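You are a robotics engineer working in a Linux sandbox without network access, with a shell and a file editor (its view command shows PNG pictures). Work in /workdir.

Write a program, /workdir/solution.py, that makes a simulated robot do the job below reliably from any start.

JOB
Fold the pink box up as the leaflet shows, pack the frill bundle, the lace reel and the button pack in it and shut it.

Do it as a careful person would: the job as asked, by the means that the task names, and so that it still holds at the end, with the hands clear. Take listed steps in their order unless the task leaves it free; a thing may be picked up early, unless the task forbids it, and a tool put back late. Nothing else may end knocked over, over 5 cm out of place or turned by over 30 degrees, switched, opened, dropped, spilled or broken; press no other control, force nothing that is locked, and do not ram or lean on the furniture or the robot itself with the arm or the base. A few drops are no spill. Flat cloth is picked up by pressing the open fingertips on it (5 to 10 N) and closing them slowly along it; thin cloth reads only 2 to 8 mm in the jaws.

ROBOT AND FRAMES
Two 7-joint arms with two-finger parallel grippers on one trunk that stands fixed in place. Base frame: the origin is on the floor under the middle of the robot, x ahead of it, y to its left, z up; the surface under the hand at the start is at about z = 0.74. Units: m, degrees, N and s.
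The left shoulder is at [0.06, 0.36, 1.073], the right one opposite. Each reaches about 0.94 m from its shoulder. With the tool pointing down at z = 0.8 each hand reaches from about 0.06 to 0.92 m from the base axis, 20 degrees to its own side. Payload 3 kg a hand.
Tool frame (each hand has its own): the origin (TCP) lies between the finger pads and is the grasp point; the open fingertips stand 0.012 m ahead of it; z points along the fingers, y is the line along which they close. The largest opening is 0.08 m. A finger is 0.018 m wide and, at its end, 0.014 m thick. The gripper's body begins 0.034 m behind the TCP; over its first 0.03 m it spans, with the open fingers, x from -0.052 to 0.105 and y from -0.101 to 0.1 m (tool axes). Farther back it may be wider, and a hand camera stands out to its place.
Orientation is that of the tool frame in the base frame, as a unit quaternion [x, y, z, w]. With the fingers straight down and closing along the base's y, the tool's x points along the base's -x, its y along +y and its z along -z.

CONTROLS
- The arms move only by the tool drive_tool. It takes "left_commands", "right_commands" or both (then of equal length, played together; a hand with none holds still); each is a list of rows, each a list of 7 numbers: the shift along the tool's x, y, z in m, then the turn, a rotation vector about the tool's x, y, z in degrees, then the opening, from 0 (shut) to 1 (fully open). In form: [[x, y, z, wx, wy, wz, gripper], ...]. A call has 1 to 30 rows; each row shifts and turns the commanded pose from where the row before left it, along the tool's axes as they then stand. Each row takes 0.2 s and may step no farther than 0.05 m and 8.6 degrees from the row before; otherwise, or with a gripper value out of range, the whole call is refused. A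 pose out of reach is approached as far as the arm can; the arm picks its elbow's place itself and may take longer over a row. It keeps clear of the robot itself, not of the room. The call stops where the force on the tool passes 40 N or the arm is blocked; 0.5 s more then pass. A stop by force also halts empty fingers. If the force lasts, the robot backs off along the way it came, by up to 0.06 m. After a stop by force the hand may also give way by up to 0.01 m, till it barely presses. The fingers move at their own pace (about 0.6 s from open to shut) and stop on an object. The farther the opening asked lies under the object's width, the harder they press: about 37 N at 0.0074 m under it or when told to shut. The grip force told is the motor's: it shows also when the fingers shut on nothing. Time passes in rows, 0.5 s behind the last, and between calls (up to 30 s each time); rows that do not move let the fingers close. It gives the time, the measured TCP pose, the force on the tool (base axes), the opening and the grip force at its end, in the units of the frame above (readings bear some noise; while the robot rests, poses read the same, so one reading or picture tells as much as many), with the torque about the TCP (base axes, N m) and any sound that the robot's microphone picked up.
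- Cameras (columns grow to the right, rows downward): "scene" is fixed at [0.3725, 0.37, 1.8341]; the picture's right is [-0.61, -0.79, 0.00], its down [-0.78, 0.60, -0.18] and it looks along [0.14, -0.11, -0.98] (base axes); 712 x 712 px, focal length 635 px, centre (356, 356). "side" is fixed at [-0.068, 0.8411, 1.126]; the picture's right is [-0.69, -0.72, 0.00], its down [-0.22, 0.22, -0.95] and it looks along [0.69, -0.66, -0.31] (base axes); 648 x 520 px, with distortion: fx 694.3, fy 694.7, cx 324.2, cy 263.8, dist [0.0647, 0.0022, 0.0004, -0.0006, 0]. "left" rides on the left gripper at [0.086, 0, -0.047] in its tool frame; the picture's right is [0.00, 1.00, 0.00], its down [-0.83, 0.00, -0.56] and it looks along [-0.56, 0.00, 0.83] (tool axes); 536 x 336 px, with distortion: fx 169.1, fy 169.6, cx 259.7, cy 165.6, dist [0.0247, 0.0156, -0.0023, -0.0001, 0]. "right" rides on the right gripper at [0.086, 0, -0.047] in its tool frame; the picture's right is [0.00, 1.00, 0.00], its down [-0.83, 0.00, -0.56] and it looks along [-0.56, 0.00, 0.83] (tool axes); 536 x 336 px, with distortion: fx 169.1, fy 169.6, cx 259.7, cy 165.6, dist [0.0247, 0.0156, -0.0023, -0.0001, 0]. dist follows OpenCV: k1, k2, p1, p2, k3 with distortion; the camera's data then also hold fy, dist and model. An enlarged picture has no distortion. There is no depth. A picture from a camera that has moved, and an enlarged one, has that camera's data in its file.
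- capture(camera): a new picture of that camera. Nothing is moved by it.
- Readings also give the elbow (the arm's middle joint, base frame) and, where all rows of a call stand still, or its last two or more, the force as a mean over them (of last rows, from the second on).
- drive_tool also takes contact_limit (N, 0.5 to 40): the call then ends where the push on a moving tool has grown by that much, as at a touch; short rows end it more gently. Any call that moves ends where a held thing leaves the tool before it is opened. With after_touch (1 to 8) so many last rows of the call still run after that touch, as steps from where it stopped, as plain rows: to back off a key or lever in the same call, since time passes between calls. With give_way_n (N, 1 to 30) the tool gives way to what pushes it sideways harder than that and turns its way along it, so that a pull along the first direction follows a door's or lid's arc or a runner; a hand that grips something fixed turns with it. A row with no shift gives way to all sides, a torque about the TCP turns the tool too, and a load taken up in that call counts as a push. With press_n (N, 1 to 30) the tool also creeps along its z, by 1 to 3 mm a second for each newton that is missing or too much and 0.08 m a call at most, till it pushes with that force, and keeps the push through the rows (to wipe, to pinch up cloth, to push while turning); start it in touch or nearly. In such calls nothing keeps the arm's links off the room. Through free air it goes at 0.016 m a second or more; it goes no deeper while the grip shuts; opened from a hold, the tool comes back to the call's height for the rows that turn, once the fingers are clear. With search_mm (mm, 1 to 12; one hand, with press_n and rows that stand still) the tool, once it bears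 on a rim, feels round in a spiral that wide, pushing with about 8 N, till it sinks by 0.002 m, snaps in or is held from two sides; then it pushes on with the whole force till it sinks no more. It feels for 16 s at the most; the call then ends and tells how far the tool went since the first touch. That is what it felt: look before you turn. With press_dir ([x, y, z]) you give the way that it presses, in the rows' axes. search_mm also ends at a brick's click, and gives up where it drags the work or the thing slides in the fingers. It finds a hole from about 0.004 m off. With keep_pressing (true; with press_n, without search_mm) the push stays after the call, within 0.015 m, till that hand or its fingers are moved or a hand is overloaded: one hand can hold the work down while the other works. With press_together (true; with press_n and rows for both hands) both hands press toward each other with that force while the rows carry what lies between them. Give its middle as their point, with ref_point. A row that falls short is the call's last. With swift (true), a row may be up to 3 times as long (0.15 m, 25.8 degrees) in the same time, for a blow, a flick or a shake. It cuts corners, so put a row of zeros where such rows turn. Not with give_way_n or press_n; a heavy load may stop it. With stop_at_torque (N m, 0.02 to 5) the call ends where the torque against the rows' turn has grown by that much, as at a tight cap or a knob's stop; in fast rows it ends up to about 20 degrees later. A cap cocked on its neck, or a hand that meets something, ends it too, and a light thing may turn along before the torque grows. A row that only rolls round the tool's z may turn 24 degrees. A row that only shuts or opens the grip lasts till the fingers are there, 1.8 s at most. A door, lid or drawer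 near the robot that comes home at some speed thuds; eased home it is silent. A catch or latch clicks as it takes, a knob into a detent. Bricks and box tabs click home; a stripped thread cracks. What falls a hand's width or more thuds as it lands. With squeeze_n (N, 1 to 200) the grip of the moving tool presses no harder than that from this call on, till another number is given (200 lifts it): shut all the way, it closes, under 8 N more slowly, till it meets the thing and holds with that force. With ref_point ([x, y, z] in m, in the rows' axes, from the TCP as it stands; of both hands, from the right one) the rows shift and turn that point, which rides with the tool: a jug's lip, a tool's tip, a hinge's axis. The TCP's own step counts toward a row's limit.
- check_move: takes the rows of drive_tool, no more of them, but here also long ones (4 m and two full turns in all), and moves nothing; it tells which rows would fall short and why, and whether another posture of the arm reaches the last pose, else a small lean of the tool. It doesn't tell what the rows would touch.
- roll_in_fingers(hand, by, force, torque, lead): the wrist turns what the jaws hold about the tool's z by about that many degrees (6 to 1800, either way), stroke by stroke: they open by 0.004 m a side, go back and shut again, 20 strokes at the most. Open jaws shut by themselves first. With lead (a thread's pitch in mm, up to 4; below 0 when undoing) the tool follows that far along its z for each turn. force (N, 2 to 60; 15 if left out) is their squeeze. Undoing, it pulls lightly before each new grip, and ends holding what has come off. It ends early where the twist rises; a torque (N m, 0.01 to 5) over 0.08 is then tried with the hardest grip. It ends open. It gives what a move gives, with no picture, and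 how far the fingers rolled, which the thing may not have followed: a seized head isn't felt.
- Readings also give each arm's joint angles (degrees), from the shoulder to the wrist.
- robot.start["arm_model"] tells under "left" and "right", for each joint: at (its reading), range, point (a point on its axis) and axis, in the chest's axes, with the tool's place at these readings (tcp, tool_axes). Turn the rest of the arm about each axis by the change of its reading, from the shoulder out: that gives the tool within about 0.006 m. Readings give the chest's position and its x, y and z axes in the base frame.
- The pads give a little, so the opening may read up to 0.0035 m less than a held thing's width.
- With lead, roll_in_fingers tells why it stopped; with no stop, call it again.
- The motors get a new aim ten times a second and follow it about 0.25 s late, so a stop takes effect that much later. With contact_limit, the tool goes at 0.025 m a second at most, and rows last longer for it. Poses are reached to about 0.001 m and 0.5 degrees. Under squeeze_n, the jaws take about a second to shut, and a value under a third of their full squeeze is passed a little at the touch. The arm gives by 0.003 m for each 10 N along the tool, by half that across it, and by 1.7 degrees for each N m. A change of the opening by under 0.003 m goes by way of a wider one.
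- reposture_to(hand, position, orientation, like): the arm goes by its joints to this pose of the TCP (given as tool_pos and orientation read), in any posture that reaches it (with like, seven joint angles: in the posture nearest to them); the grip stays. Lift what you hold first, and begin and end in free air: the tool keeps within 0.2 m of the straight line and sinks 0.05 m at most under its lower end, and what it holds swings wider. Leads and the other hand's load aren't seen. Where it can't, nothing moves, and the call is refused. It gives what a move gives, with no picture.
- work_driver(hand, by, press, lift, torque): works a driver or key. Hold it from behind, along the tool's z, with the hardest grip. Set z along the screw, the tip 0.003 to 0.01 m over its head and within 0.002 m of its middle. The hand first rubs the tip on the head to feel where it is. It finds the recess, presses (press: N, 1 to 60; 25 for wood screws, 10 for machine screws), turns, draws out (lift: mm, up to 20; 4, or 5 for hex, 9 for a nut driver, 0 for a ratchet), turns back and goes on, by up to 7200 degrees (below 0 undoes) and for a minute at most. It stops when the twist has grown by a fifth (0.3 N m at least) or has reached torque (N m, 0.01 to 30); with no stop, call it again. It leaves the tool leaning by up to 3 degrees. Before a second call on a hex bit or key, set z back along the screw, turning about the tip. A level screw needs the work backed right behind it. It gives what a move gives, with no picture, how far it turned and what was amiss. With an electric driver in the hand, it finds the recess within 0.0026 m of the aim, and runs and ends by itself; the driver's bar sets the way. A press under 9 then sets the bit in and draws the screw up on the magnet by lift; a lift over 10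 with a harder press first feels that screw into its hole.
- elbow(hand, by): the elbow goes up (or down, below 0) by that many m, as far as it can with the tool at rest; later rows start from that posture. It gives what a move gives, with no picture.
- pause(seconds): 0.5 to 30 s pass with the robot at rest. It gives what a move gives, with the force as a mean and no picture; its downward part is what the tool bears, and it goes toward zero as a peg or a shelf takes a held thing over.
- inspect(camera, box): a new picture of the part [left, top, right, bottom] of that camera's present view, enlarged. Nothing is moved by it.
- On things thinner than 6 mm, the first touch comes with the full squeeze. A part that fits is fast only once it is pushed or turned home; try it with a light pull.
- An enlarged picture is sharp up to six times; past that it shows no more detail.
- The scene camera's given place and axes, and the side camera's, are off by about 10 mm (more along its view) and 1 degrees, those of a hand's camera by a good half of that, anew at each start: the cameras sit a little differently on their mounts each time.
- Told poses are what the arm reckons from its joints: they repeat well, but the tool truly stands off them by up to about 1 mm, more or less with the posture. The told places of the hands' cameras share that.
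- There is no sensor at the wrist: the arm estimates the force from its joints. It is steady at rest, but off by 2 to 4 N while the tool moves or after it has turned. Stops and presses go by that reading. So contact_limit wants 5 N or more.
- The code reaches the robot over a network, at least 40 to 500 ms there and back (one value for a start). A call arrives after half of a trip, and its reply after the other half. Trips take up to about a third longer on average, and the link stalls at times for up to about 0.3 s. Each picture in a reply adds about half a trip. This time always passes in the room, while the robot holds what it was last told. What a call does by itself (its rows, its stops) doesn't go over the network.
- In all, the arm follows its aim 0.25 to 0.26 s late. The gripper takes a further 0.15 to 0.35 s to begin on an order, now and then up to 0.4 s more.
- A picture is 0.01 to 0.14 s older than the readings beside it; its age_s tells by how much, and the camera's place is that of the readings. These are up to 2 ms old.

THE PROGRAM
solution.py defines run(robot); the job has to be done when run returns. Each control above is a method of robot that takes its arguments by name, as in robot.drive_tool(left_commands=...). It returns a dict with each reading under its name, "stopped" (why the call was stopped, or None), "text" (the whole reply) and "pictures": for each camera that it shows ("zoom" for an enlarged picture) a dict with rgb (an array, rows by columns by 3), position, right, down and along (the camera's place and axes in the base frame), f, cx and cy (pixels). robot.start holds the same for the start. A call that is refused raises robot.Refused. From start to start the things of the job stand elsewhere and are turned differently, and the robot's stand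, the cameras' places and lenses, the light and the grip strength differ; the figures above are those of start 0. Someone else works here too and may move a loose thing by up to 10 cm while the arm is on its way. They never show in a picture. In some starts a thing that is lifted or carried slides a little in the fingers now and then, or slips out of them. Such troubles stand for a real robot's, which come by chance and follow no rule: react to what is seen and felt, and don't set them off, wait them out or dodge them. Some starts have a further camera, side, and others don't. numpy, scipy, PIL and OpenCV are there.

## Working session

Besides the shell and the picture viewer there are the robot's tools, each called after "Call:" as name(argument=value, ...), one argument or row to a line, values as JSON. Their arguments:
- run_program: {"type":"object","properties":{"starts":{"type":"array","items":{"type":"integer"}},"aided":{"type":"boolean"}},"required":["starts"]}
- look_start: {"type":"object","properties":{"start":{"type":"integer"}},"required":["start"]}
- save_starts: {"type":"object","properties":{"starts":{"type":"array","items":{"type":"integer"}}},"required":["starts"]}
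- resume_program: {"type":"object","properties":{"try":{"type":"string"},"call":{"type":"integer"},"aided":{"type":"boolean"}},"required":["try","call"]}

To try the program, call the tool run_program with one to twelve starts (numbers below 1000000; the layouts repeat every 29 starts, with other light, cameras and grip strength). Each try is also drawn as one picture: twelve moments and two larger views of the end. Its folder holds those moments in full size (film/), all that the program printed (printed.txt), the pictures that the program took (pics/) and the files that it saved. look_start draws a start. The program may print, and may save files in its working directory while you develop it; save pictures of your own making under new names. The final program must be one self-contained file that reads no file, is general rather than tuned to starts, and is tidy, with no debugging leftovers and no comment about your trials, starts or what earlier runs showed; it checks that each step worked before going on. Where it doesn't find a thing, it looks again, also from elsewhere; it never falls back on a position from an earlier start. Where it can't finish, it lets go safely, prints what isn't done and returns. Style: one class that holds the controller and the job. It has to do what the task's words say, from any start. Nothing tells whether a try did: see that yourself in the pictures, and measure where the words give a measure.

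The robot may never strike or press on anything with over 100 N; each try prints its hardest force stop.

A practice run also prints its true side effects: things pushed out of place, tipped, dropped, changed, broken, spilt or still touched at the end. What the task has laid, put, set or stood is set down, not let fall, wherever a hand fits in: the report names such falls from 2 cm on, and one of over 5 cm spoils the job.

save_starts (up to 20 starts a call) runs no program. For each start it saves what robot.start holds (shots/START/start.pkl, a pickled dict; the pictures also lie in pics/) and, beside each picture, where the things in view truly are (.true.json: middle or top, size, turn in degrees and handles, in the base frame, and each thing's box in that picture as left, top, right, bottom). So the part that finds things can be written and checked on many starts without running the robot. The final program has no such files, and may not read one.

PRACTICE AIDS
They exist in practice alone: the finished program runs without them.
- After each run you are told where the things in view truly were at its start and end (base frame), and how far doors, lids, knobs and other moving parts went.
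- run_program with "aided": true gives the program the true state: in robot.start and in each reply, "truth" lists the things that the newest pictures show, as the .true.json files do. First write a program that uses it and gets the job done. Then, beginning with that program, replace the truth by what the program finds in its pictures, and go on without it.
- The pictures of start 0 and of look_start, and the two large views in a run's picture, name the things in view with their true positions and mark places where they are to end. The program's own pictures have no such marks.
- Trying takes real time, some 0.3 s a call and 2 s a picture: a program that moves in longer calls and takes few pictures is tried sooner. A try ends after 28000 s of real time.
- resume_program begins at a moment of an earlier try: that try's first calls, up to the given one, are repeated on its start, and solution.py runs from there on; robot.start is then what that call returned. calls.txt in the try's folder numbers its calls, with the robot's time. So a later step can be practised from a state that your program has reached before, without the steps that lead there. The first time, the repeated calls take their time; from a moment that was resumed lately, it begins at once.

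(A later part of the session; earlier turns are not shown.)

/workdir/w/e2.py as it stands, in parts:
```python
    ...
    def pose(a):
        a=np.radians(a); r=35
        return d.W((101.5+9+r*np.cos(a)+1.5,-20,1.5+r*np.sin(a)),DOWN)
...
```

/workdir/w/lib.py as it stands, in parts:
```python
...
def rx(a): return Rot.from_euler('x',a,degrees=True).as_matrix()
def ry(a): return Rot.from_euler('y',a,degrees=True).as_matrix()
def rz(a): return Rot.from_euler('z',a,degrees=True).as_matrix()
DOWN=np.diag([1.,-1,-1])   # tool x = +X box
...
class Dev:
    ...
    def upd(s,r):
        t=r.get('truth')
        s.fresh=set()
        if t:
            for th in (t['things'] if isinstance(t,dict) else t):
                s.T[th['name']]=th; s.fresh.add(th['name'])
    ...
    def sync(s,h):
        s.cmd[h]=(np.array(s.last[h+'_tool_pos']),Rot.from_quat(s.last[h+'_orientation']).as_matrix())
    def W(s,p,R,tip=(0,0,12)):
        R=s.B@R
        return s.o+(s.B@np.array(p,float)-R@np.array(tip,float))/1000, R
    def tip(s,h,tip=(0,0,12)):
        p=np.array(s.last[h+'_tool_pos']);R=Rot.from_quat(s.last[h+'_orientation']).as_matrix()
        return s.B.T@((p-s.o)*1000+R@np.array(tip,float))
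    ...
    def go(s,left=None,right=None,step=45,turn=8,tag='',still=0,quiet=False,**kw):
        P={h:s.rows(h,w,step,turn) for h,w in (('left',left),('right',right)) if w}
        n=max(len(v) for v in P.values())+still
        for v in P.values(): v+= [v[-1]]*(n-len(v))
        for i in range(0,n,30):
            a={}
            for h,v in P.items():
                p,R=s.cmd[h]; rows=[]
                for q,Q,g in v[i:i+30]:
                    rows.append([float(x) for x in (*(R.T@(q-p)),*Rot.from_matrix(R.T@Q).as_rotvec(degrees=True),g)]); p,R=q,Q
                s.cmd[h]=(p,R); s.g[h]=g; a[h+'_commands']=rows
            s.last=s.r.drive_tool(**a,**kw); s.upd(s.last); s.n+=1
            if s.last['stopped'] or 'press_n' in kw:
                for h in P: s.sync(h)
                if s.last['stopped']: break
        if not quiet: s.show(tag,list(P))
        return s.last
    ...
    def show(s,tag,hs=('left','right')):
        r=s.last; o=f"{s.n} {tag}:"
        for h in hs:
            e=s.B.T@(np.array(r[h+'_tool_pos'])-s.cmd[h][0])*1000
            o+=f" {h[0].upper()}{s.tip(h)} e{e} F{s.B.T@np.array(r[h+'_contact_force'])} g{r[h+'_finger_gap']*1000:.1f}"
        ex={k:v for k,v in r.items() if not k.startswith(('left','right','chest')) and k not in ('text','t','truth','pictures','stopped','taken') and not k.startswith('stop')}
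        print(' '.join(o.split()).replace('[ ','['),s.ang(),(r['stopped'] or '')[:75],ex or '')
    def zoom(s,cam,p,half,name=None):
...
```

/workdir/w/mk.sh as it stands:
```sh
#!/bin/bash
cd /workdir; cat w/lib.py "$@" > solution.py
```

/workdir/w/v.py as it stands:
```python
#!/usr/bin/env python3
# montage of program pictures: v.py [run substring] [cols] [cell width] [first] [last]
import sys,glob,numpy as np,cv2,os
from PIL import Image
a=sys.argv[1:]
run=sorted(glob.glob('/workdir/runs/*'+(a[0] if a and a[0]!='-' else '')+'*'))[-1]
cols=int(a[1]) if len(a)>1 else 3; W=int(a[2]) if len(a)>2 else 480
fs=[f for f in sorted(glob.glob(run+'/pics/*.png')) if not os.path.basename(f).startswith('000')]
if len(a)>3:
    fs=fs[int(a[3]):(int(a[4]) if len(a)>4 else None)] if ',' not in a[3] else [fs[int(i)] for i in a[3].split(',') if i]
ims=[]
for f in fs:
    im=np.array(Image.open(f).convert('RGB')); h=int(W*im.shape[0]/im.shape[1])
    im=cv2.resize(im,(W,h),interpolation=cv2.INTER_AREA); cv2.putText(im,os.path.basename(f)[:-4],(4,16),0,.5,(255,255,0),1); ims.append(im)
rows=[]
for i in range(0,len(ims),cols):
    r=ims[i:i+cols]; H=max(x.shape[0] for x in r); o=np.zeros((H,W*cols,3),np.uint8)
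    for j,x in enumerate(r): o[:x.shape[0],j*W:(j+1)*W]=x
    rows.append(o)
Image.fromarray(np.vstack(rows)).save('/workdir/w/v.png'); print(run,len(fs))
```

```bash
cd /workdir; cat > w/e4.py <<'E'
def run(robot):
    d=Dev(robot,(0.527,0.117,181.0))
    RR=rx(-20)@ry(-10)@rz(170)@DOWN
    d.go(left=[(*d.W((175,-20,150),DOWN),0.5),(*d.W((170,-20,8),DOWN),0.5)],right=[(*d.W((0,220,200),rz(85)@DOWN),0),(*d.W((0,150,150),RR),0)],quiet=True)
    RR=ry(-20)@rz(180)@DOWN
    d.go(right=[d.W((-30,-10,100),RR),d.W((-30,-10,12),RR)],quiet=True)
    d.go(right=[d.W((-30,-10,-3),RR)],step=2,contact_limit=6,quiet=True); d.go(right=[d.cmd['right']],still=6,press_n=20,keep_pressing=True,tag='press')
    d.zoom('side',(100,-20,100),250)
    C=(-9,0,12)
    def arc(a,r,x0,R=DOWN): 
        a=np.radians(a); return d.W((x0+101.5+r*np.cos(a),-20,1.0+r*np.sin(a)),R,C)
    for pre in (3.5,5):
        c=d.B.T@(np.array(d.T['pink box']['centre'])-d.o)*1000
        d.go(left=[d.W((c[0]+165,-20,8),DOWN)],quiet=True)
        d.go(left=[arc(0,54,c[0])],step=2,quiet=True)
        d.go(left=[arc(0,52-pre,c[0])],step=1,tag='pre'); 
        if d.last['stopped']: print(d.last['text']); return
        d.go(left=[arc(a,52-pre,c[0]) for a in range(8,41,8)],tag='arc40')
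        if d.T['pink box right side']['now']>20: break
    else: return
    d.zoom('side',(140,-20,25),60)
    d.go(left=[arc(40,65,c[0])],tag='rel')
    a0=d.T['pink box right side']['now']
    if a0<5: return
    for A in (60,90,110,130,150,170):
        d.go(left=[d.W((185,-20,30),DOWN),d.W((175,-20,2),DOWN)],quiet=True)
        x=c[0]+101.5+1.5
        wp=[d.W((x+52*np.cos(np.radians(a)),-20,max(2,min(20,52*np.sin(np.radians(a))-52*np.sin(np.radians(a0))))),DOWN,C) for a in range(int(a0),min(A,90)+1,5)]
        if A>90: wp+=[arc(a,40,c[0]+2) for a in range(90,A+1,10)]
        d.go(left=wp,still=2,tag='to%d'%A)
        d.go(left=([arc(a,40,c[0]+2) for a in range(A,89,-10)] if A>90 else [])+[d.W((175,-20,25),DOWN)],step=10,tag='back')
        a0=min(80,d.T['pink box right side']['now'])
    d.go(left=[d.cmd['left']],still=29,tag='wait')
    d.last=robot.pause(seconds=30); d.upd(d.last); d.show('30s')
    d.zoom('side',(100,-20,100),250)
E
w/mk.sh w/e4.py
```

```text
(no output)
```

Call:
run_program(
  starts=[12],
  aided=true,
)

```text
start 12: the program ran to its end; ended at 107 s after 32 calls; force stops 4, the hardest at 50 N; side effects: none; picture: runs/010_start12/film.png
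truly, at the start (base frame, m): pink box middle [0.527, 0.117, 0.741], turned -179.0 degrees; frill bundle middle [0.369, 0.333, 0.75], turned -104.0 degrees; pink box inside top [0.527, 0.115, 0.743], turned -179.0 degrees; lace reel middle [0.513, -0.315, 0.75], turned 19.0 degrees; button pack middle [0.411, -0.267, 0.75], turned -13.0 degrees; pink box lid flap middle [0.533, -0.193, 0.741], turned to 0.0 degrees (shut 90.0, open 0.0); pink box inner wall middle [0.524, 0.284, 0.741], turned to -0.0 degrees (shut 90.0, open 0.0); pink box wall top middle [0.524, 0.255, 0.741], turned to -0.0 degrees (shut 90.0, open 0.0); pink box front wall middle [0.525, 0.225, 0.741], turned to -0.0 degrees (shut 90.0, open 0.0); pink box lid middle [0.531, -0.094, 0.741], turned to 0.0 degrees (shut 90.0, open 0.0); pink box left lid wing middle [0.649, -0.095, 0.741], turned to 0.0 degrees (shut 90.0, open 0.0); pink box right front ear middle [0.397, 0.222, 0.741], turned to -0.0 degrees (shut 90.0, open 0.0); pink box left front ear middle [0.653, 0.227, 0.741], turned to -0.0 degrees (shut 90.0, open 0.0); pink box right lid wing middle [0.414, -0.1, 0.741], turned to 0.0 degrees (shut 90.0, open 0.0); pink box back wall middle [0.529, 0.009, 0.741], turned to -0.0 degrees (shut 90.0, open 0.0); pink box left back ear middle [0.657, 0.012, 0.741], turned to 0.0 degrees (shut 90.0, open 0.0)
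truly, at the end (base frame, m): pink box middle [0.575, 0.119, 0.742], turned 180.0 degrees; frill bundle middle [0.369, 0.333, 0.75], turned -104.0 degrees; pink box inside top [0.575, 0.117, 0.743], turned 180.0 degrees; lace reel middle [0.513, -0.315, 0.75], turned 19.0 degrees; button pack middle [0.411, -0.267, 0.75], turned -13.0 degrees; pink box front wall middle [0.575, 0.227, 0.742], turned to -0.0 degrees (shut 90.0, open 0.0); pink box right side middle [0.447, 0.119, 0.748], turned to 13.2 degrees (shut 90.0, open 0.0); pink box back wall middle [0.574, 0.01, 0.742], turned to -0.1 degrees (shut 90.0, open 0.0); pink box wall top middle [0.576, 0.257, 0.741], turned to 0.0 degrees (shut 90.0, open 0.0); pink box left side middle [0.703, 0.118, 0.742], turned to 0.1 degrees (shut 90.0, open 0.0); pink box right front ear middle [0.448, 0.227, 0.748], turned to -0.0 degrees (shut 90.0, open 0.0); pink box inner wall middle [0.576, 0.286, 0.742], turned to 0.0 degrees (shut 90.0, open 0.0); pink box right back ear middle [0.447, 0.012, 0.748], turned to -0.0 degrees (shut 90.0, open 0.0); pink box left front ear middle [0.703, 0.226, 0.742], turned to 0.1 degrees (shut 90.0, open 0.0); pink box left back ear middle [0.702, 0.01, 0.742], turned to 0.2 degrees (shut 90.0, open 0.0); pink box lid middle [0.574, -0.093, 0.741], turned to 0.1 degrees (shut 90.0, open 0.0)
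truly, parts that move: pink box lid flap turns from 90 (shut) to 0 (open) degrees: 0 at the start, 0 to 0 on the way, 0 at the end; pink box inner wall turns from 90 (shut) to 0 (open) degrees: -0 at the start, -0 to -0 on the way, 0 at the end; pink box wall top turns from 90 (shut) to 0 (open) degrees: -0 at the start, -0 to -0 on the way, 0 at the end; pink box front wall turns from 90 (shut) to 0 (open) degrees: -0 at the start, -0 to 0.1 on the way, -0 at the end; pink box lid turns from 90 (shut) to 0 (open) degrees: 0 at the start, 0 to 0.1 on the way, 0.1 at the end; pink box left lid wing turns from 90 (shut) to 0 (open) degrees: 0 at the start, 0 to 0 on the way, 0 at the end; pink box right front ear turns from 90 (shut) to 0 (open) degrees: -0 at the start, -0 to -0 on the way, -0 at the end; pink box left front ear turns from 90 (shut) to 0 (open) degrees: -0 at the start, -0 to 0.1 on the way, 0.1 at the end
4 press: R[-30. -10.2 5.9] e[0. 0. 0.] F[1.2 5.9 20.2] g0.0  |box 0,0,1 y-179 t0  
8 pre: L[162.6 -20.2 1.1] e[3.6 -0.1 0.1] F[9.9 1.3 1.7] g40.0  |box -0,-1,1 y-179 t0  
9 arc40: L[152.9 -20.5 31.3] e[5.1 -0.5 -0.9] F[13.5 -3.7 3.9] g40.0 Rs=33 |box -1,-1,1 y-179 t0  
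11 rel: L[160.3 -20.1 43. ] e[0.1 -0.1 0.2] F[-0.8 -0.6 -0.4] g40.0 Rs=12 |box -1,-1,1 y-179 t0  
13 to60: L[149.5 -20.1 20.6] e[8.3 -0. 0.6] F[22.6 -0.9 8.6] g40.0 Rs=29 |box -7,-1,1 y-179 t0  
14 back: L[174.4 -20. 25.3] e[-0.6 -0. 0.3] F[-1.5 -1. 0.3] g40.0 Rs=13 |box -6,-1,1 y-179 t0  
16 to90: L[115. -20. 20.] e[0.3 -0. 0. ] F[1.4 -0.9 -1.4] g40.0 Rs=13 |box -5,-1,1 y-179 t0  
17 back: L[174.6 -19.8 24.7] e[-0.4 0.2 -0.3] F[1. -0.7 -0.2] g40.0 Rs=13 |box -5,-1,1 y-179 t0  
19 to110: L[114.6 -19.5 24. ] e[15.8 0.5 -14.6] F[-0. -1.4 -0.5] g40.0 Rs=13 |box -5,-1,1 y-179 t0  
20 back: L[190.2 -20. 10.3] e[15.2 -0. -14.7] F[-0.1 0.4 0. ] g40.0 Rs=13 |box -5,-1,1 y-179 t0  
22 to130: L[114. -19.9 21.7] e[27.3 0.1 -9.9] F[0.9 -0. 1.2] g40.0 Rs=13 |box -5,-2,2 y-179 t0  
23 back: L[202.2 -20.4 14.6] e[27.2 -0.4 -10.4] F[-0.1 -0.1 0.6] g40.0 Rs=13 |box -5,-2,2 y-179 t0  
25 to150: L[190. -20.6 1. ] e[0. 0. 0.] F[-0.9 0.1 -0.1] g40.0 Rs=13 |box -5,-2,2 y-179 t0 stopped in row 2 (left hand): the force on the tool passed its limit at 40  
26 back: L[114.1 -20.3 14.7] e[-60.9 -0.3 -10.3] F[1.8 0.9 -0.3] g40.0 Rs=13 |box -48,-1,3 y180 t1  
28 to170: L[114.1 -20.3 19.4] e[41.1 -0.3 11.5] F[0.1 1.9 0.4] g40.0 Rs=13 |box -48,-1,2 y180 t0  
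29 back: L[215.9 -20.2 37.1] e[40.9 -0.3 12.1] F[0.5 0.9 -0.1] g40.0 Rs=13 |box -48,-1,2 y180 t0  
30 wait: L[215.8 -20.2 36.9] e[40.8 -0.3 11.9] F[1.1 0.7 0.4] g40.0 Rs=13 |box -48,-1,2 y180 t0  
30 30s: L[215.8 -20.2 36.9] e[40.8 -0.3 11.9] F[0.6 1.2 -0.4] g40.0 R[-30.1 -13.3 8.9] e[0. -3. 3.1] F[1.6 1.3 -0.3] g0.0 Rs=13 |box -48,-1,2 y180 t0
```

```bash
cd /workdir; w/v.py - 3 600; ls runs/010*/film; sed -n 18,21p runs/010*/calls.txt
```

```text
/workdir/runs/010_start12 3
00_0s.png
01_5s.png
02_12s.png
03_17s.png
04_25s.png
05_33s.png
06_50s.png
07_56s.png
08_65s.png
09_76s.png
10_107s.png
11_107s.png
18 36.8 s drive_tool
19 41.1 s drive_tool
20 43.9 s drive_tool
21 45.3 s drive_tool
```

View /workdir/w/v.png

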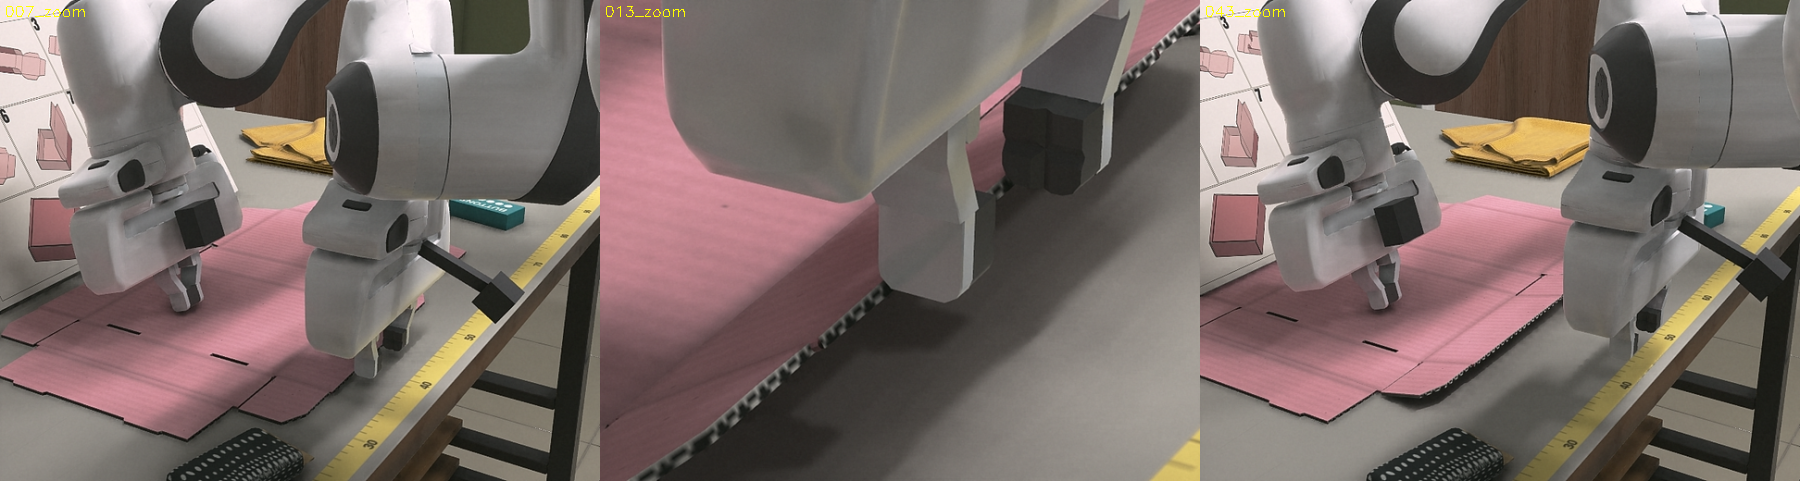

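View /workdir/runs/010_start12/film.png

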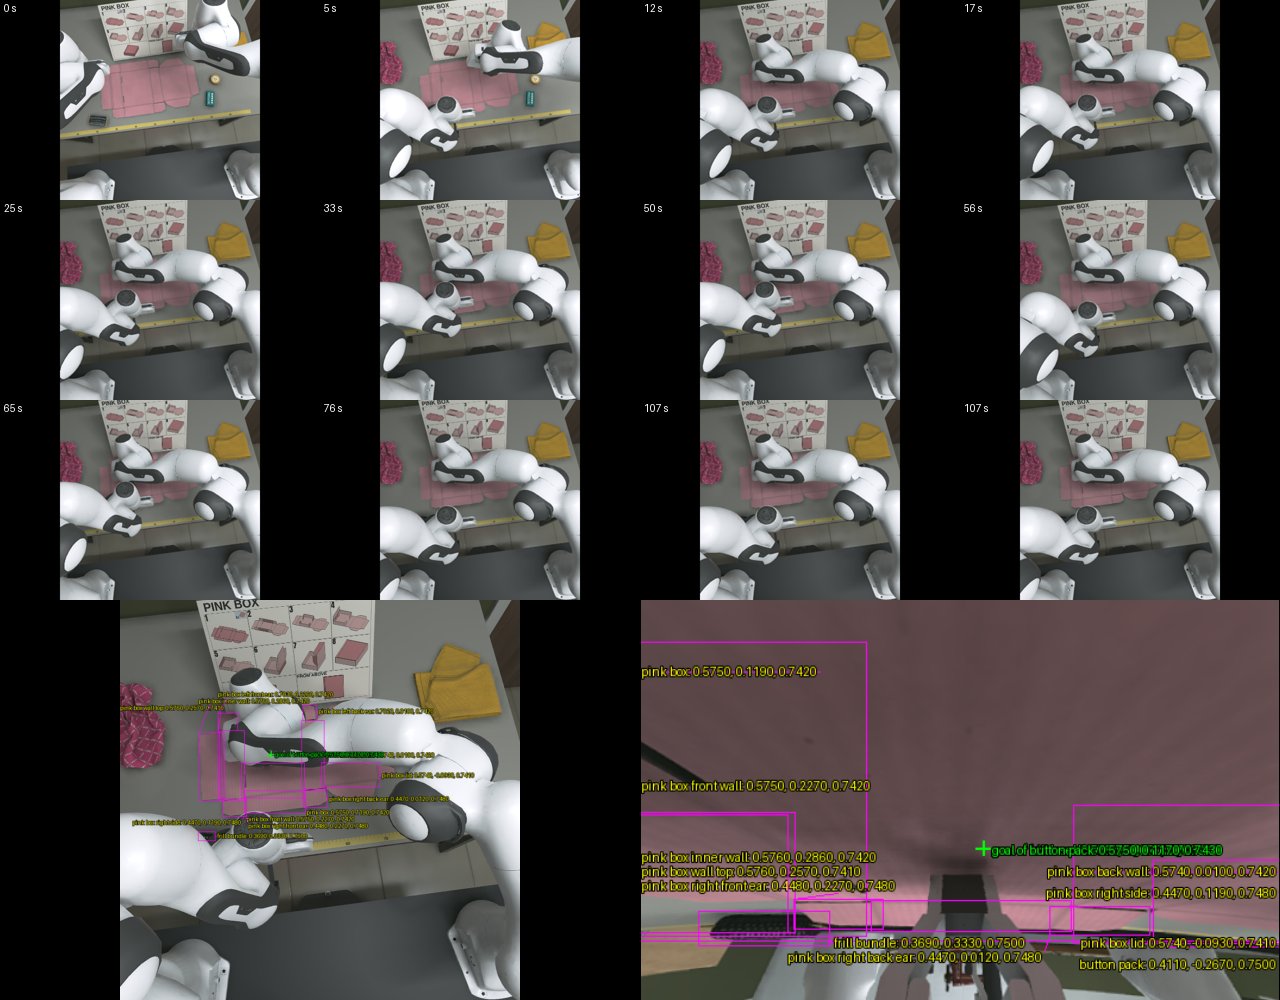

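```bash
cd /workdir
python3 - <<'E'
s=open('/workdir/w/lib.py').read()
s=s.replace("""            if s.last['stopped'] or 'press_n' in kw:""","""            known=('t:','left_','right_','chest','left joints','right joints','stop')
            ex=[l for l in s.last['text'].split('\\n') if not l.startswith(known)]
            if ex: print('   !!',' / '.join(ex)[:400])
            if any('short' in l for l in ex):
                for h in P: s.sync(h)
                break
            if s.last['stopped'] or 'press_n' in kw:""")
s=s.replace(",ex or '')",")")
open('/workdir/w/lib.py','w').write(s)
E
cat > w/e5.py <<'E'
def run(robot):
    d=Dev(robot,(0.527,0.117,181.0))
    d.go(left=[(*d.W((0,0,100),DOWN),1)],right=[(*d.W((0,520,300),DOWN),0)],quiet=True)
    def probe(R,g,z0,tag):
        d.go(left=[(*d.W((0,0,z0+20),R),g),(*d.W((0,0,z0),R),g)],still=2,quiet=True)
        d.go(left=[d.W((0,0,z0-18),R)],step=1,contact_limit=5,quiet=True)
        Rm=d.B.T@Rot.from_quat(d.last['left_orientation']).as_matrix()
        print(tag,'g',d.last['left_finger_gap'],'z %.2f'%(d.tip('left')[2]),'zaxis',np.round(Rm[2]*100,1),bool(d.last['stopped']))
    probe(DOWN,1,12,'flat')
    for a in (5,10,20,30,35,40,45,50): probe(DOWN@rx(a),1,3+max(54*np.sin(np.radians(a)),100*np.sin(np.radians(a))-46*np.cos(np.radians(a)))+5,'rx%d'%a)
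    for a in (-20,-40,-45): probe(DOWN@rx(a),1,3+max(54*np.sin(np.radians(-a)),100*np.sin(np.radians(-a))-46*np.cos(np.radians(a)))+5,'rx%d'%a)
    for a in (10,20,28,35): probe(DOWN@rx(a),0,3+max(14*np.sin(np.radians(a)),100*np.sin(np.radians(a))-46*np.cos(np.radians(a)))+5,'shut rx%d'%a)
    for a in (10,20,30,45,55): probe(ry(-a)@DOWN,0,18,'away from cam %d'%a)
    for a in (20,30,40): probe(ry(a)@DOWN,0,3+max(9*np.sin(np.radians(a)),105*np.sin(np.radians(a))-46*np.cos(np.radians(a)))+5,'toward cam %d'%a)
    print(robot.check_move(left_commands=[[0,0,-0.1,0,0,0,1],[0,-0.5,-0.1,0,0,0,1],[0,-0.2,0,0,0,0,1]]))
E
w/mk.sh w/e5.py
```

```text
(no output)
```

Call:
run_program(
  starts=[12],
)

```text
start 12: the program ran to its end; ended at 121 s after 50 calls; force stops 0; side effects: none; picture: runs/011_start12/film.png
truly, at the start (base frame, m): pink box middle [0.527, 0.117, 0.741], turned -179.0 degrees; frill bundle middle [0.369, 0.333, 0.75], turned -104.0 degrees; pink box inside top [0.527, 0.115, 0.743], turned -179.0 degrees; lace reel middle [0.513, -0.315, 0.75], turned 19.0 degrees; button pack middle [0.411, -0.267, 0.75], turned -13.0 degrees; pink box lid flap middle [0.533, -0.193, 0.741], turned to 0.0 degrees (shut 90.0, open 0.0); pink box inner wall middle [0.524, 0.284, 0.741], turned to -0.0 degrees (shut 90.0, open 0.0); pink box wall top middle [0.524, 0.255, 0.741], turned to -0.0 degrees (shut 90.0, open 0.0); pink box front wall middle [0.525, 0.225, 0.741], turned to -0.0 degrees (shut 90.0, open 0.0); pink box lid middle [0.531, -0.094, 0.741], turned to 0.0 degrees (shut 90.0, open 0.0); pink box left lid wing middle [0.649, -0.095, 0.741], turned to 0.0 degrees (shut 90.0, open 0.0); pink box right front ear middle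 [0.397, 0.222, 0.741], turned to -0.0 degrees (shut 90.0, open 0.0); pink box left front ear middle [0.653, 0.227, 0.741], turned to -0.0 degrees (shut 90.0, open 0.0); pink box right lid wing middle [0.414, -0.1, 0.741], turned to 0.0 degrees (shut 90.0, open 0.0); pink box back wall middle [0.529, 0.009, 0.741], turned to -0.0 degrees (shut 90.0, open 0.0); pink box left back ear middle [0.657, 0.012, 0.741], turned to 0.0 degrees (shut 90.0, open 0.0)
truly, at the end (base frame, m): pink box middle [0.527, 0.116, 0.741], turned -179.0 degrees; frill bundle middle [0.369, 0.333, 0.75], turned -104.0 degrees; pink box inside top [0.527, 0.115, 0.743], turned -179.0 degrees; lace reel middle [0.513, -0.315, 0.75], turned 19.0 degrees; button pack middle [0.411, -0.267, 0.75], turned -13.0 degrees; pink box front wall middle [0.525, 0.225, 0.742], turned to 0.0 degrees (shut 90.0, open 0.0); pink box back wall middle [0.529, 0.008, 0.741], turned to 0.0 degrees (shut 90.0, open 0.0); pink box right side middle [0.399, 0.114, 0.742], turned to 0.0 degrees (shut 90.0, open 0.0); pink box left side middle [0.655, 0.119, 0.742], turned to 0.0 degrees (shut 90.0, open 0.0); pink box wall top middle [0.524, 0.254, 0.742], turned to 0.0 degrees (shut 90.0, open 0.0); pink box right front ear middle [0.397, 0.221, 0.742], turned to 0.0 degrees (shut 90.0, open 0.0); pink box right back ear middle [0.401, 0.006, 0.742], turned to 0.0 degrees (shut 90.0, open 0.0); pink box inner wall middle [0.524, 0.284, 0.742], turned to -0.0 degrees (shut 90.0, open 0.0); pink box left front ear middle [0.653, 0.226, 0.742], turned to 0.0 degrees (shut 90.0, open 0.0); pink box left back ear middle [0.657, 0.011, 0.742], turned to 0.0 degrees (shut 90.0, open 0.0); pink box lid middle [0.531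, -0.095, 0.741], turned to -0.0 degrees (shut 90.0, open 0.0)
truly, parts that move: pink box lid flap turns from 90 (shut) to 0 (open) degrees: 0 at the start, 0 to 0 on the way, 0 at the end; pink box inner wall turns from 90 (shut) to 0 (open) degrees: -0 at the start, -0 to -0 on the way, -0 at the end; pink box wall top turns from 90 (shut) to 0 (open) degrees: -0 at the start, -0 to -0 on the way, 0 at the end; pink box front wall turns from 90 (shut) to 0 (open) degrees: -0 at the start, -0 to -0 on the way, 0 at the end; pink box lid turns from 90 (shut) to 0 (open) degrees: 0 at the start, 0 to 0 on the way, -0 at the end; pink box left lid wing turns from 90 (shut) to 0 (open) degrees: 0 at the start, 0 to 0 on the way, 0 at the end; pink box right front ear turns from 90 (shut) to 0 (open) degrees: -0 at the start, -0 to -0 on the way, 0 at the end; pink box left front ear turns from 90 (shut) to 0 (open) degrees: -0 at the start, -0 to -0 on the way, 0 at the end
flat g 0.0801 z 3.30 zaxis [   0.2   -0.2 -100. ] True
rx5 g 0.0801 z 7.94 zaxis [  0.1  -8.6 -99.6] True
rx10 g 0.0801 z 12.27 zaxis [ -0.1 -16.9 -98.6] True
rx20 g 0.0801 z 21.51 zaxis [  0.1 -33.9 -94.1] True
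rx30 g 0.0798 z 30.54 zaxis [ -0.4 -50.4 -86.4] True
rx35 g 0.0798 z 34.37 zaxis [  0.  -57.4 -81.9] True
rx40 g 0.0798 z 37.81 zaxis [ -0.2 -64.3 -76.6] True
rx45 g 0.0801 z 41.64 zaxis [  0.6 -70.9 -70.5] True
rx50 g 0.0798 z 44.55 zaxis [ -0.8 -76.4 -64.5] True
rx-20 g 0.0798 z 21.19 zaxis [  0.5  33.5 -94.2] True
rx-40 g 0.0798 z 37.91 zaxis [ -0.2  64.3 -76.6] True
rx-45 g 0.0798 z 41.97 zaxis [ -0.1  71.2 -70.2] True
shut rx10 g 0.0 z 5.68 zaxis [ -0.3 -17.3 -98.5] True
shut rx20 g 0.0 z 7.73 zaxis [  0.6 -34.4 -93.9] True
shut rx28 g 0.0 z 9.47 zaxis [ -0.4 -46.4 -88.6] True
shut rx35 g 0.0 z 18.48 zaxis [  0.1 -57.4 -81.9] True
away from cam 10 g 0.0 z 4.79 zaxis [ 17.7  -0.6 -98.4] True
away from cam 20 g 0.0 z 6.41 zaxis [ 33.9   0.5 -94.1] True
away from cam 30 g 0.0 z 7.81 zaxis [ 50.   -0.4 -86.6] True
away from cam 45 g 0.0 z 9.48 zaxis [ 70.4   0.2 -71. ] True
away from cam 55 g 0.0 z 13.27 zaxis [ 82.2  -0.1 -57. ] True
toward cam 20 g 0.0 z 6.42 zaxis [-34.1   0.3 -94. ] True
toward cam 30 g 0.0 z 7.94 zaxis [-50.4  -0.1 -86.4] True
toward cam 40 g 0.0 z 22.47 zaxis [-63.9   0.1 -76.9] False
{'stopped': None, 'text': 'left hand would fall short: row 3 (row 3: the arm is stretched; short by 0.169 m and 0.0 degrees; no clear posture reaches the last pose from here)', 'left hand would fall short': 'row 3 (row 3: the arm is stretched; short by 0.169 m and 0.0 degrees; no clear posture reaches the last pose from here)', 'pictures': {}}
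```

```bash
cd /workdir
cat > w/e6.py <<'E'
def run(robot):
    d=Dev(robot,(0.527,0.117,181.0))
    R0=rz(-90)@DOWN   # tool x=-Y, tool y=-X
    def P(al,g,dd,w):
        a=np.radians(al); c=np.array([np.cos(a),0,np.sin(a)])
        return d.W(np.array([101.5-dd,0,w])+(14+g/2)*c,ry(-al)@R0)
    def gap(al,dd,s=0):
        a=np.radians(al); return dd*np.cos(a)+np.sqrt(max(0,52**2-(dd*np.sin(a)+s)**2))-14
    d.go(left=[(*P(-1,80,37,100),1),(*P(-1,80,37,8),1)],right=[(*d.W((0,520,300),DOWN),0)],quiet=True)
    d.zoom('side',(120,0,30),100)
    for w in (3,1,-1,-2):
        d.go(left=[P(-1,80,37,w)],step=1.5,still=2,tag='down'); print('  T',d.last['left_wrist_torque'],'tilt',np.degrees((d.B.T@Rot.from_quat(d.last['left_orientation']).as_matrix())[2,1]))
    d.go(left=[(*P(-1,80,37,-2),0)],squeeze_n=10,tag='pinch'); print(d.last['left_finger_force'])
    g=d.last['left_finger_gap']*1000; dd=g+14-52
    d.o=d.o+d.B@np.array([(37-dd)/1000*-1+ (80-g)/2000,0,0])
    d.zoom('side',(120,0,30),100)
    d.go(left=[P(a,gap(a,dd),dd,-2) for a in range(6,43,6)],tag='tilt'); print(d.last['left_finger_force'],gap(42,dd))
    d.zoom('side',(120,0,30),100)
    g=d.last['left_finger_gap']*1000
    d.go(left=[(*P(42,g,dd,8),1),P(42,80,dd,60)],step=5,tag='rel')
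    d.zoom('side',(120,0,30),100)
E
w/mk.sh w/e6.py
```

```text
(no output)
```

Call:
run_program(
  starts=[12],
  aided=true,
)

```text
start 12: the program ran to its end; ended at 23 s after 12 calls; force stops 1, the hardest at 40 N; side effects: box is still touched; picture: runs/012_start12/film.png
truly, at the start (base frame, m): pink box middle [0.527, 0.117, 0.741], turned -179.0 degrees; frill bundle middle [0.369, 0.333, 0.75], turned -104.0 degrees; pink box inside top [0.527, 0.115, 0.743], turned -179.0 degrees; lace reel middle [0.513, -0.315, 0.75], turned 19.0 degrees; button pack middle [0.411, -0.267, 0.75], turned -13.0 degrees; pink box lid flap middle [0.533, -0.193, 0.741], turned to 0.0 degrees (shut 90.0, open 0.0); pink box inner wall middle [0.524, 0.284, 0.741], turned to -0.0 degrees (shut 90.0, open 0.0); pink box wall top middle [0.524, 0.255, 0.741], turned to -0.0 degrees (shut 90.0, open 0.0); pink box front wall middle [0.525, 0.225, 0.741], turned to -0.0 degrees (shut 90.0, open 0.0); pink box lid middle [0.531, -0.094, 0.741], turned to 0.0 degrees (shut 90.0, open 0.0); pink box left lid wing middle [0.649, -0.095, 0.741], turned to 0.0 degrees (shut 90.0, open 0.0); pink box right front ear middle [0.397, 0.222, 0.741], turned to -0.0 degrees (shut 90.0, open 0.0); pink box left front ear middle [0.653, 0.227, 0.741], turned to -0.0 degrees (shut 90.0, open 0.0); pink box right lid wing middle [0.414, -0.1, 0.741], turned to 0.0 degrees (shut 90.0, open 0.0); pink box back wall middle [0.529, 0.009, 0.741], turned to -0.0 degrees (shut 90.0, open 0.0); pink box left back ear middle [0.657, 0.012, 0.741], turned to 0.0 degrees (shut 90.0, open 0.0)
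truly, at the end (base frame, m): pink box middle [0.535, 0.116, 0.741], turned -179.0 degrees; frill bundle middle [0.369, 0.333, 0.75], turned -104.0 degrees; pink box inside top [0.535, 0.114, 0.743], turned -179.0 degrees; lace reel middle [0.513, -0.315, 0.75], turned 19.0 degrees; button pack middle [0.411, -0.267, 0.75], turned -13.0 degrees; pink box right side middle [0.407, 0.113, 0.742], turned to 0.4 degrees (shut 90.0, open 0.0); pink box right front ear middle [0.405, 0.221, 0.742], turned to 0.4 degrees (shut 90.0, open 0.0); pink box right back ear middle [0.409, 0.006, 0.742], turned to 0.5 degrees (shut 90.0, open 0.0); pink box front wall middle [0.533, 0.224, 0.742], turned to 0.2 degrees (shut 90.0, open 0.0); pink box back wall middle [0.537, 0.008, 0.741], turned to 0.0 degrees (shut 90.0, open 0.0); pink box wall top middle [0.532, 0.254, 0.742], turned to -0.0 degrees (shut 90.0, open 0.0); pink box inner wall middle [0.532, 0.283, 0.742], turned to -0.0 degrees (shut 90.0, open 0.0); pink box right lid wing middle [0.422, -0.101, 0.742], turned to 0.3 degrees (shut 90.0, open 0.0); pink box left side middle [0.663, 0.118, 0.742], turned to 0.2 degrees (shut 90.0, open 0.0); pink box lid middle [0.539, -0.095, 0.742], turned to -0.0 degrees (shut 90.0, open 0.0); pink box left front ear middle [0.661, 0.226, 0.742], turned to 0.2 degrees (shut 90.0, open 0.0)
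truly, parts that move: pink box lid flap turns from 90 (shut) to 0 (open) degrees: 0 at the start, 0 to 0 on the way, 0 at the end; pink box inner wall turns from 90 (shut) to 0 (open) degrees: -0 at the start, -0 to -0 on the way, -0 at the end; pink box wall top turns from 90 (shut) to 0 (open) degrees: -0 at the start, -0 to -0 on the way, -0 at the end; pink box front wall turns from 90 (shut) to 0 (open) degrees: -0 at the start, -0 to 0.2 on the way, 0.2 at the end; pink box lid turns from 90 (shut) to 0 (open) degrees: 0 at the start, 0 to 0 on the way, -0 at the end; pink box left lid wing turns from 90 (shut) to 0 (open) degrees: 0 at the start, 0 to 0 on the way, 0 at the end; pink box right front ear turns from 90 (shut) to 0 (open) degrees: -0 at the start, -0 to 0.4 on the way, 0.4 at the end; pink box left front ear turns from 90 (shut) to 0 (open) degrees: -0 at the start, -0 to 0.2 on the way, 0.2 at the end
3 down: L[118.6 0. 2.6] e[0.1 0. 0.5] F[0.2 1.2 0.9] g80.1  |box 0,0,1 y-179 t0 
  T [0.06, 0.21, 0.03] tilt 1.1343769890035262
4 down: L[118.4 0.1 2.4] e[0. 0.1 2.3] F[1. -0.1 3.9] g79.8  |box 0,0,1 y-179 t0 
  T [0.04, 0.11, 0.04] tilt 1.2963919476826384
5 down: L[118.3 -0.2 1.9] e[-0.1 -0.2 3.8] F[3. -1.2 8.7] g79.8  |box 0,0,1 y-179 t0 
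  T [0.03, -0.07, 0.11] tilt 1.7021140818352587
6 down: L[118.2 -0.1 1.9] e[-0.2 -0.1 4.8] F[3.8 -2.3 12.2] g79.8  |box 0,0,1 y-179 t0 
  T [0.03, -0.03, 0.1] tilt 1.620331125954472
7 pinch: L[118.1 0.1 2. ] e[-0.3 0.1 4.9] F[2.9 0.9 11. ] g74.4  |box 1,-0,1 y-179 t0 
8.0
9 tilt: L[97.1 0.3 29.6] e[-0.2 0.3 2.6] F[4.3 1.3 10.3] g47.3  |box -1,-0,1 y-179 t0 
0.0 58.993567062744575
11 rel: L[95.1 0. 36.3] e[0. 0. 0.] F[4.1 -0.2 9.1] g75.1 Rbe=0 |box -11,1,1 y-179 t0 stopped in row 3 (left hand): the force on the tool passed its limit at 40
```

```bash
cd /workdir; w/v.py - 2 600
```

```text
/workdir/runs/012_start12 4
```

View /workdir/w/v.png

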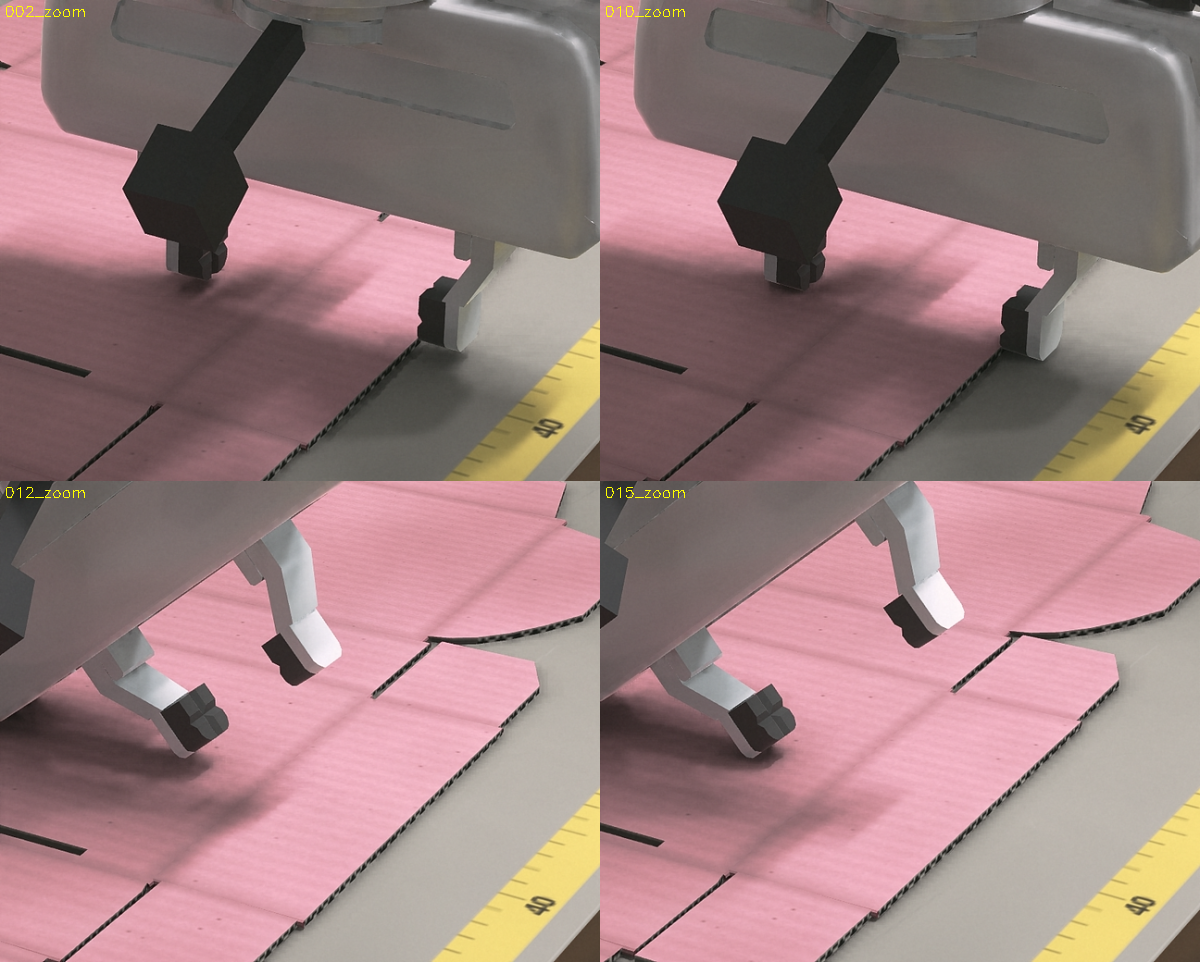

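```bash
cd /workdir; cat > w/e6.py <<'E'
def run(robot):
    d=Dev(robot,(0.527,0.117,181.0))
    R0=rz(-90)@DOWN   # tool x=-Y, tool y=-X
    def P(al,g,dd,w):
        a=np.radians(al); c=np.array([np.cos(a),0,np.sin(a)])
        return d.W(np.array([101.5-dd,0,w])+(14+g/2)*c,ry(-al)@R0)
    def gap(al,dd,s=0):
        a=np.radians(al); return dd*np.cos(a)+np.sqrt(max(0,52**2-(dd*np.sin(a)+s)**2))-14
    d.go(left=[(*P(-1,80,37,100),1),(*P(-1,80,37,8),1)],right=[(*d.W((0,520,300),DOWN),0)],quiet=True)
    d.zoom('side',(120,0,30),100)
    for S,w,stages in ((16,-4,[[3,6],[12,18],[24,30,36]]),(24,-6,[[3,6],[12,18],[24,30,36]]),(16,-6,[[6,12,18,24,30,36]]),(32,-6,[[6,12,18,24,30,36]])):
        d.o[:2]=d.T['pink box']['centre'][:2]
        d.go(left=[(*P(-1,80,37,8),1)],quiet=True)
        d.go(left=[P(-1,80,37,w)],step=1.5,still=2,quiet=True)
        d.go(left=[(*P(-1,80,37,w),0)],squeeze_n=S,tag='pinch %d %d'%(S,w)); print(d.last['left_finger_force'])
        g=d.last['left_finger_gap']*1000; dd=g+14-52
        d.o=d.o+d.B@np.array([(37-dd)/1000*-1+ (80-g)/2000,0,0])
        for st in stages:
            d.go(left=[P(a,gap(a,dd),dd,w) for a in st],tag='tilt %d'%st[-1]); print('   ',d.last['left_finger_force'],gap(st[-1],dd))
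            if d.last['stopped'] or d.T['pink box right side']['now']<2: break
        ok=d.T['pink box right side']['now']>30
        if ok: d.zoom('side',(120,0,30),100)
        p,R=d.cmd['left']
        if ok:
            d.go(left=[(p+[0,0,0.012],R),(p+[0,0,0.014],R,1)],step=5,still=4,tag='rel'); break
        d.go(left=[(p+[0,0,0.03],R),(p+[0,0,0.05],R,1),P(-1,80,37,40)],still=2,tag='rel')
E
w/mk.sh w/e6.py
```

```text
(no output)
```

Call:
run_program(
  starts=[12],
  aided=true,
)

```text
start 12: the program ran to its end; ended at 54 s after 23 calls; force stops 2, the hardest at 40 N; side effects: none; picture: runs/013_start12/film.png
truly, at the start (base frame, m): pink box middle [0.527, 0.117, 0.741], turned -179.0 degrees; frill bundle middle [0.369, 0.333, 0.75], turned -104.0 degrees; pink box inside top [0.527, 0.115, 0.743], turned -179.0 degrees; lace reel middle [0.513, -0.315, 0.75], turned 19.0 degrees; button pack middle [0.411, -0.267, 0.75], turned -13.0 degrees; pink box lid flap middle [0.533, -0.193, 0.741], turned to 0.0 degrees (shut 90.0, open 0.0); pink box inner wall middle [0.524, 0.284, 0.741], turned to -0.0 degrees (shut 90.0, open 0.0); pink box wall top middle [0.524, 0.255, 0.741], turned to -0.0 degrees (shut 90.0, open 0.0); pink box front wall middle [0.525, 0.225, 0.741], turned to -0.0 degrees (shut 90.0, open 0.0); pink box lid middle [0.531, -0.094, 0.741], turned to 0.0 degrees (shut 90.0, open 0.0); pink box left lid wing middle [0.649, -0.095, 0.741], turned to 0.0 degrees (shut 90.0, open 0.0); pink box right front ear middle [0.397, 0.222, 0.741], turned to -0.0 degrees (shut 90.0, open 0.0); pink box left front ear middle [0.653, 0.227, 0.741], turned to -0.0 degrees (shut 90.0, open 0.0); pink box right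 lid wing middle [0.414, -0.1, 0.741], turned to 0.0 degrees (shut 90.0, open 0.0); pink box back wall middle [0.529, 0.009, 0.741], turned to -0.0 degrees (shut 90.0, open 0.0); pink box left back ear middle [0.657, 0.012, 0.741], turned to 0.0 degrees (shut 90.0, open 0.0)
truly, at the end (base frame, m): pink box middle [0.503, 0.115, 0.741], turned -177.0 degrees; frill bundle middle [0.369, 0.333, 0.75], turned -104.0 degrees; pink box inside top [0.503, 0.113, 0.743], turned -177.0 degrees; lace reel middle [0.513, -0.315, 0.75], turned 19.0 degrees; button pack middle [0.411, -0.267, 0.75], turned -13.0 degrees; pink box right side middle [0.375, 0.109, 0.743], turned to 2.8 degrees (shut 90.0, open 0.0); pink box right front ear middle [0.37, 0.216, 0.743], turned to -0.0 degrees (shut 90.0, open 0.0); pink box right back ear middle [0.381, 0.001, 0.743], turned to 0.1 degrees (shut 90.0, open 0.0); pink box front wall middle [0.498, 0.223, 0.742], turned to 0.0 degrees (shut 90.0, open 0.0); pink box back wall middle [0.509, 0.007, 0.742], turned to 0.0 degrees (shut 90.0, open 0.0); pink box wall top middle [0.497, 0.253, 0.742], turned to 0.0 degrees (shut 90.0, open 0.0); pink box inner wall middle [0.495, 0.282, 0.742], turned to 0.0 degrees (shut 90.0, open 0.0); pink box right lid wing middle [0.397, -0.105, 0.742], turned to 0.1 degrees (shut 90.0, open 0.0); pink box left side middle [0.631, 0.121, 0.742], turned to 0.3 degrees (shut 90.0, open 0.0); pink box lid middle [0.514, -0.096, 0.742], turned to -0.0 degrees (shut 90.0, open 0.0); pink box left front ear middle [0.626, 0.229, 0.742], turned to 0.2 degrees (shut 90.0, open 0.0)
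truly, parts that move: pink box lid flap turns from 90 (shut) to 0 (open) degrees: 0 at the start, 0 to 0 on the way, 0 at the end; pink box inner wall turns from 90 (shut) to 0 (open) degrees: -0 at the start, -0 to -0 on the way, 0 at the end; pink box wall top turns from 90 (shut) to 0 (open) degrees: -0 at the start, -0 to -0 on the way, 0 at the end; pink box front wall turns from 90 (shut) to 0 (open) degrees: -0 at the start, -0 to 0.1 on the way, 0 at the end; pink box lid turns from 90 (shut) to 0 (open) degrees: 0 at the start, -0.1 to 0 on the way, -0 at the end; pink box left lid wing turns from 90 (shut) to 0 (open) degrees: 0 at the start, 0 to 0 on the way, 0 at the end; pink box right front ear turns from 90 (shut) to 0 (open) degrees: -0 at the start, -0 to -0 on the way, -0 at the end; pink box left front ear turns from 90 (shut) to 0 (open) degrees: -0 at the start, -0 to 0.2 on the way, 0.2 at the end
5 pinch 16 -4: L[118.5 0.9 1.8] e[0.1 0.9 6.7] F[7. -1.6 17.2] g70.2  |box 0,1,1 y-179 t0 
12.7
6 tilt 6: L[117.1 0.9 6.4] e[-0.6 0.9 5.3] F[3.2 0.9 10.9] g69.4 Rs=9 |box -1,1,1 y-179 t0 
    12.2 69.91456068955118
7 tilt 18: L[112.4 1. 14.9] e[-2.2 1. 4.2] F[-0.5 3.3 10.6] g58.8  |box -1,0,1 y-179 t0 
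    0.0 67.66312826346746
8 rel: L[118.7 0.2 39. ] e[0.1 0.2 -0.1] F[-0.3 0.6 0.9] g79.6  |box 4,-0,2 y-178 t0 
11 pinch 24 -6: L[116.9 0.4 2.1] e[0. 0. 0.] F[0.9 1.1 -0.3] g74.1  |box -1,0,1 y-178 t0 stopped in row 1 (left hand): the force on the tool passed its limit at 40 
0.0
12 tilt 6: L[111.6 1.1 5.8] e[-4.1 1. 6.5] F[-3.5 0.9 12.5] g56.2 Rs=1 |box -1,1,1 y-178 t0 
    1.6 73.76514496328633
13 rel: L[118.5 0.2 39.2] e[-0. 0.2 0.1] F[-0.1 1.6 0.8] g80.1 Rs=1 |box 9,-0,2 y-178 t0 
16 pinch 16 -6: L[117.5 1. 1.9] e[-0.9 0.9 8.8] F[6.1 -2.1 25.5] g73.6 Rs=1 |box 0,1,1 y-178 t0 
12.8
17 tilt 36: L[100.5 1. 24. ] e[-1.9 0.9 3.5] F[-1.7 4.2 11.1] g47.3 Rs=2 |box 0,1,1 y-177 t0 
    0.0 62.40497425647625
18 rel: L[117.7 -0.3 39.2] e[-0.8 -0.3 0.1] F[-0.9 0.2 0.7] g79.8 Rs=2 |box 2,-0,1 y-177 t0 
21 pinch 32 -6: L[117.1 -0.3 1.9] e[0. 0. 0.] F[2.3 -2. 15.8] g78.5 Rs=3 |box -5,2,1 y-178 t0 stopped in row 1 (left hand): the force on the tool passed its limit at 40 
0.9
22 tilt 36: L[98.7 0.8 21.8] e[0. 0.8 0.5] F[1.4 0.9 0.1] g27.8 Rs=3 |box 1,2,1 y-177 t0 
    0.1 64.99621208208768
23 rel: L[118. -0. 39.] e[-0.5 -0. -0.1] F[-1.2 2.3 0.5] g80.1 Rs=3 |box 1,2,1 y-177 t0
```

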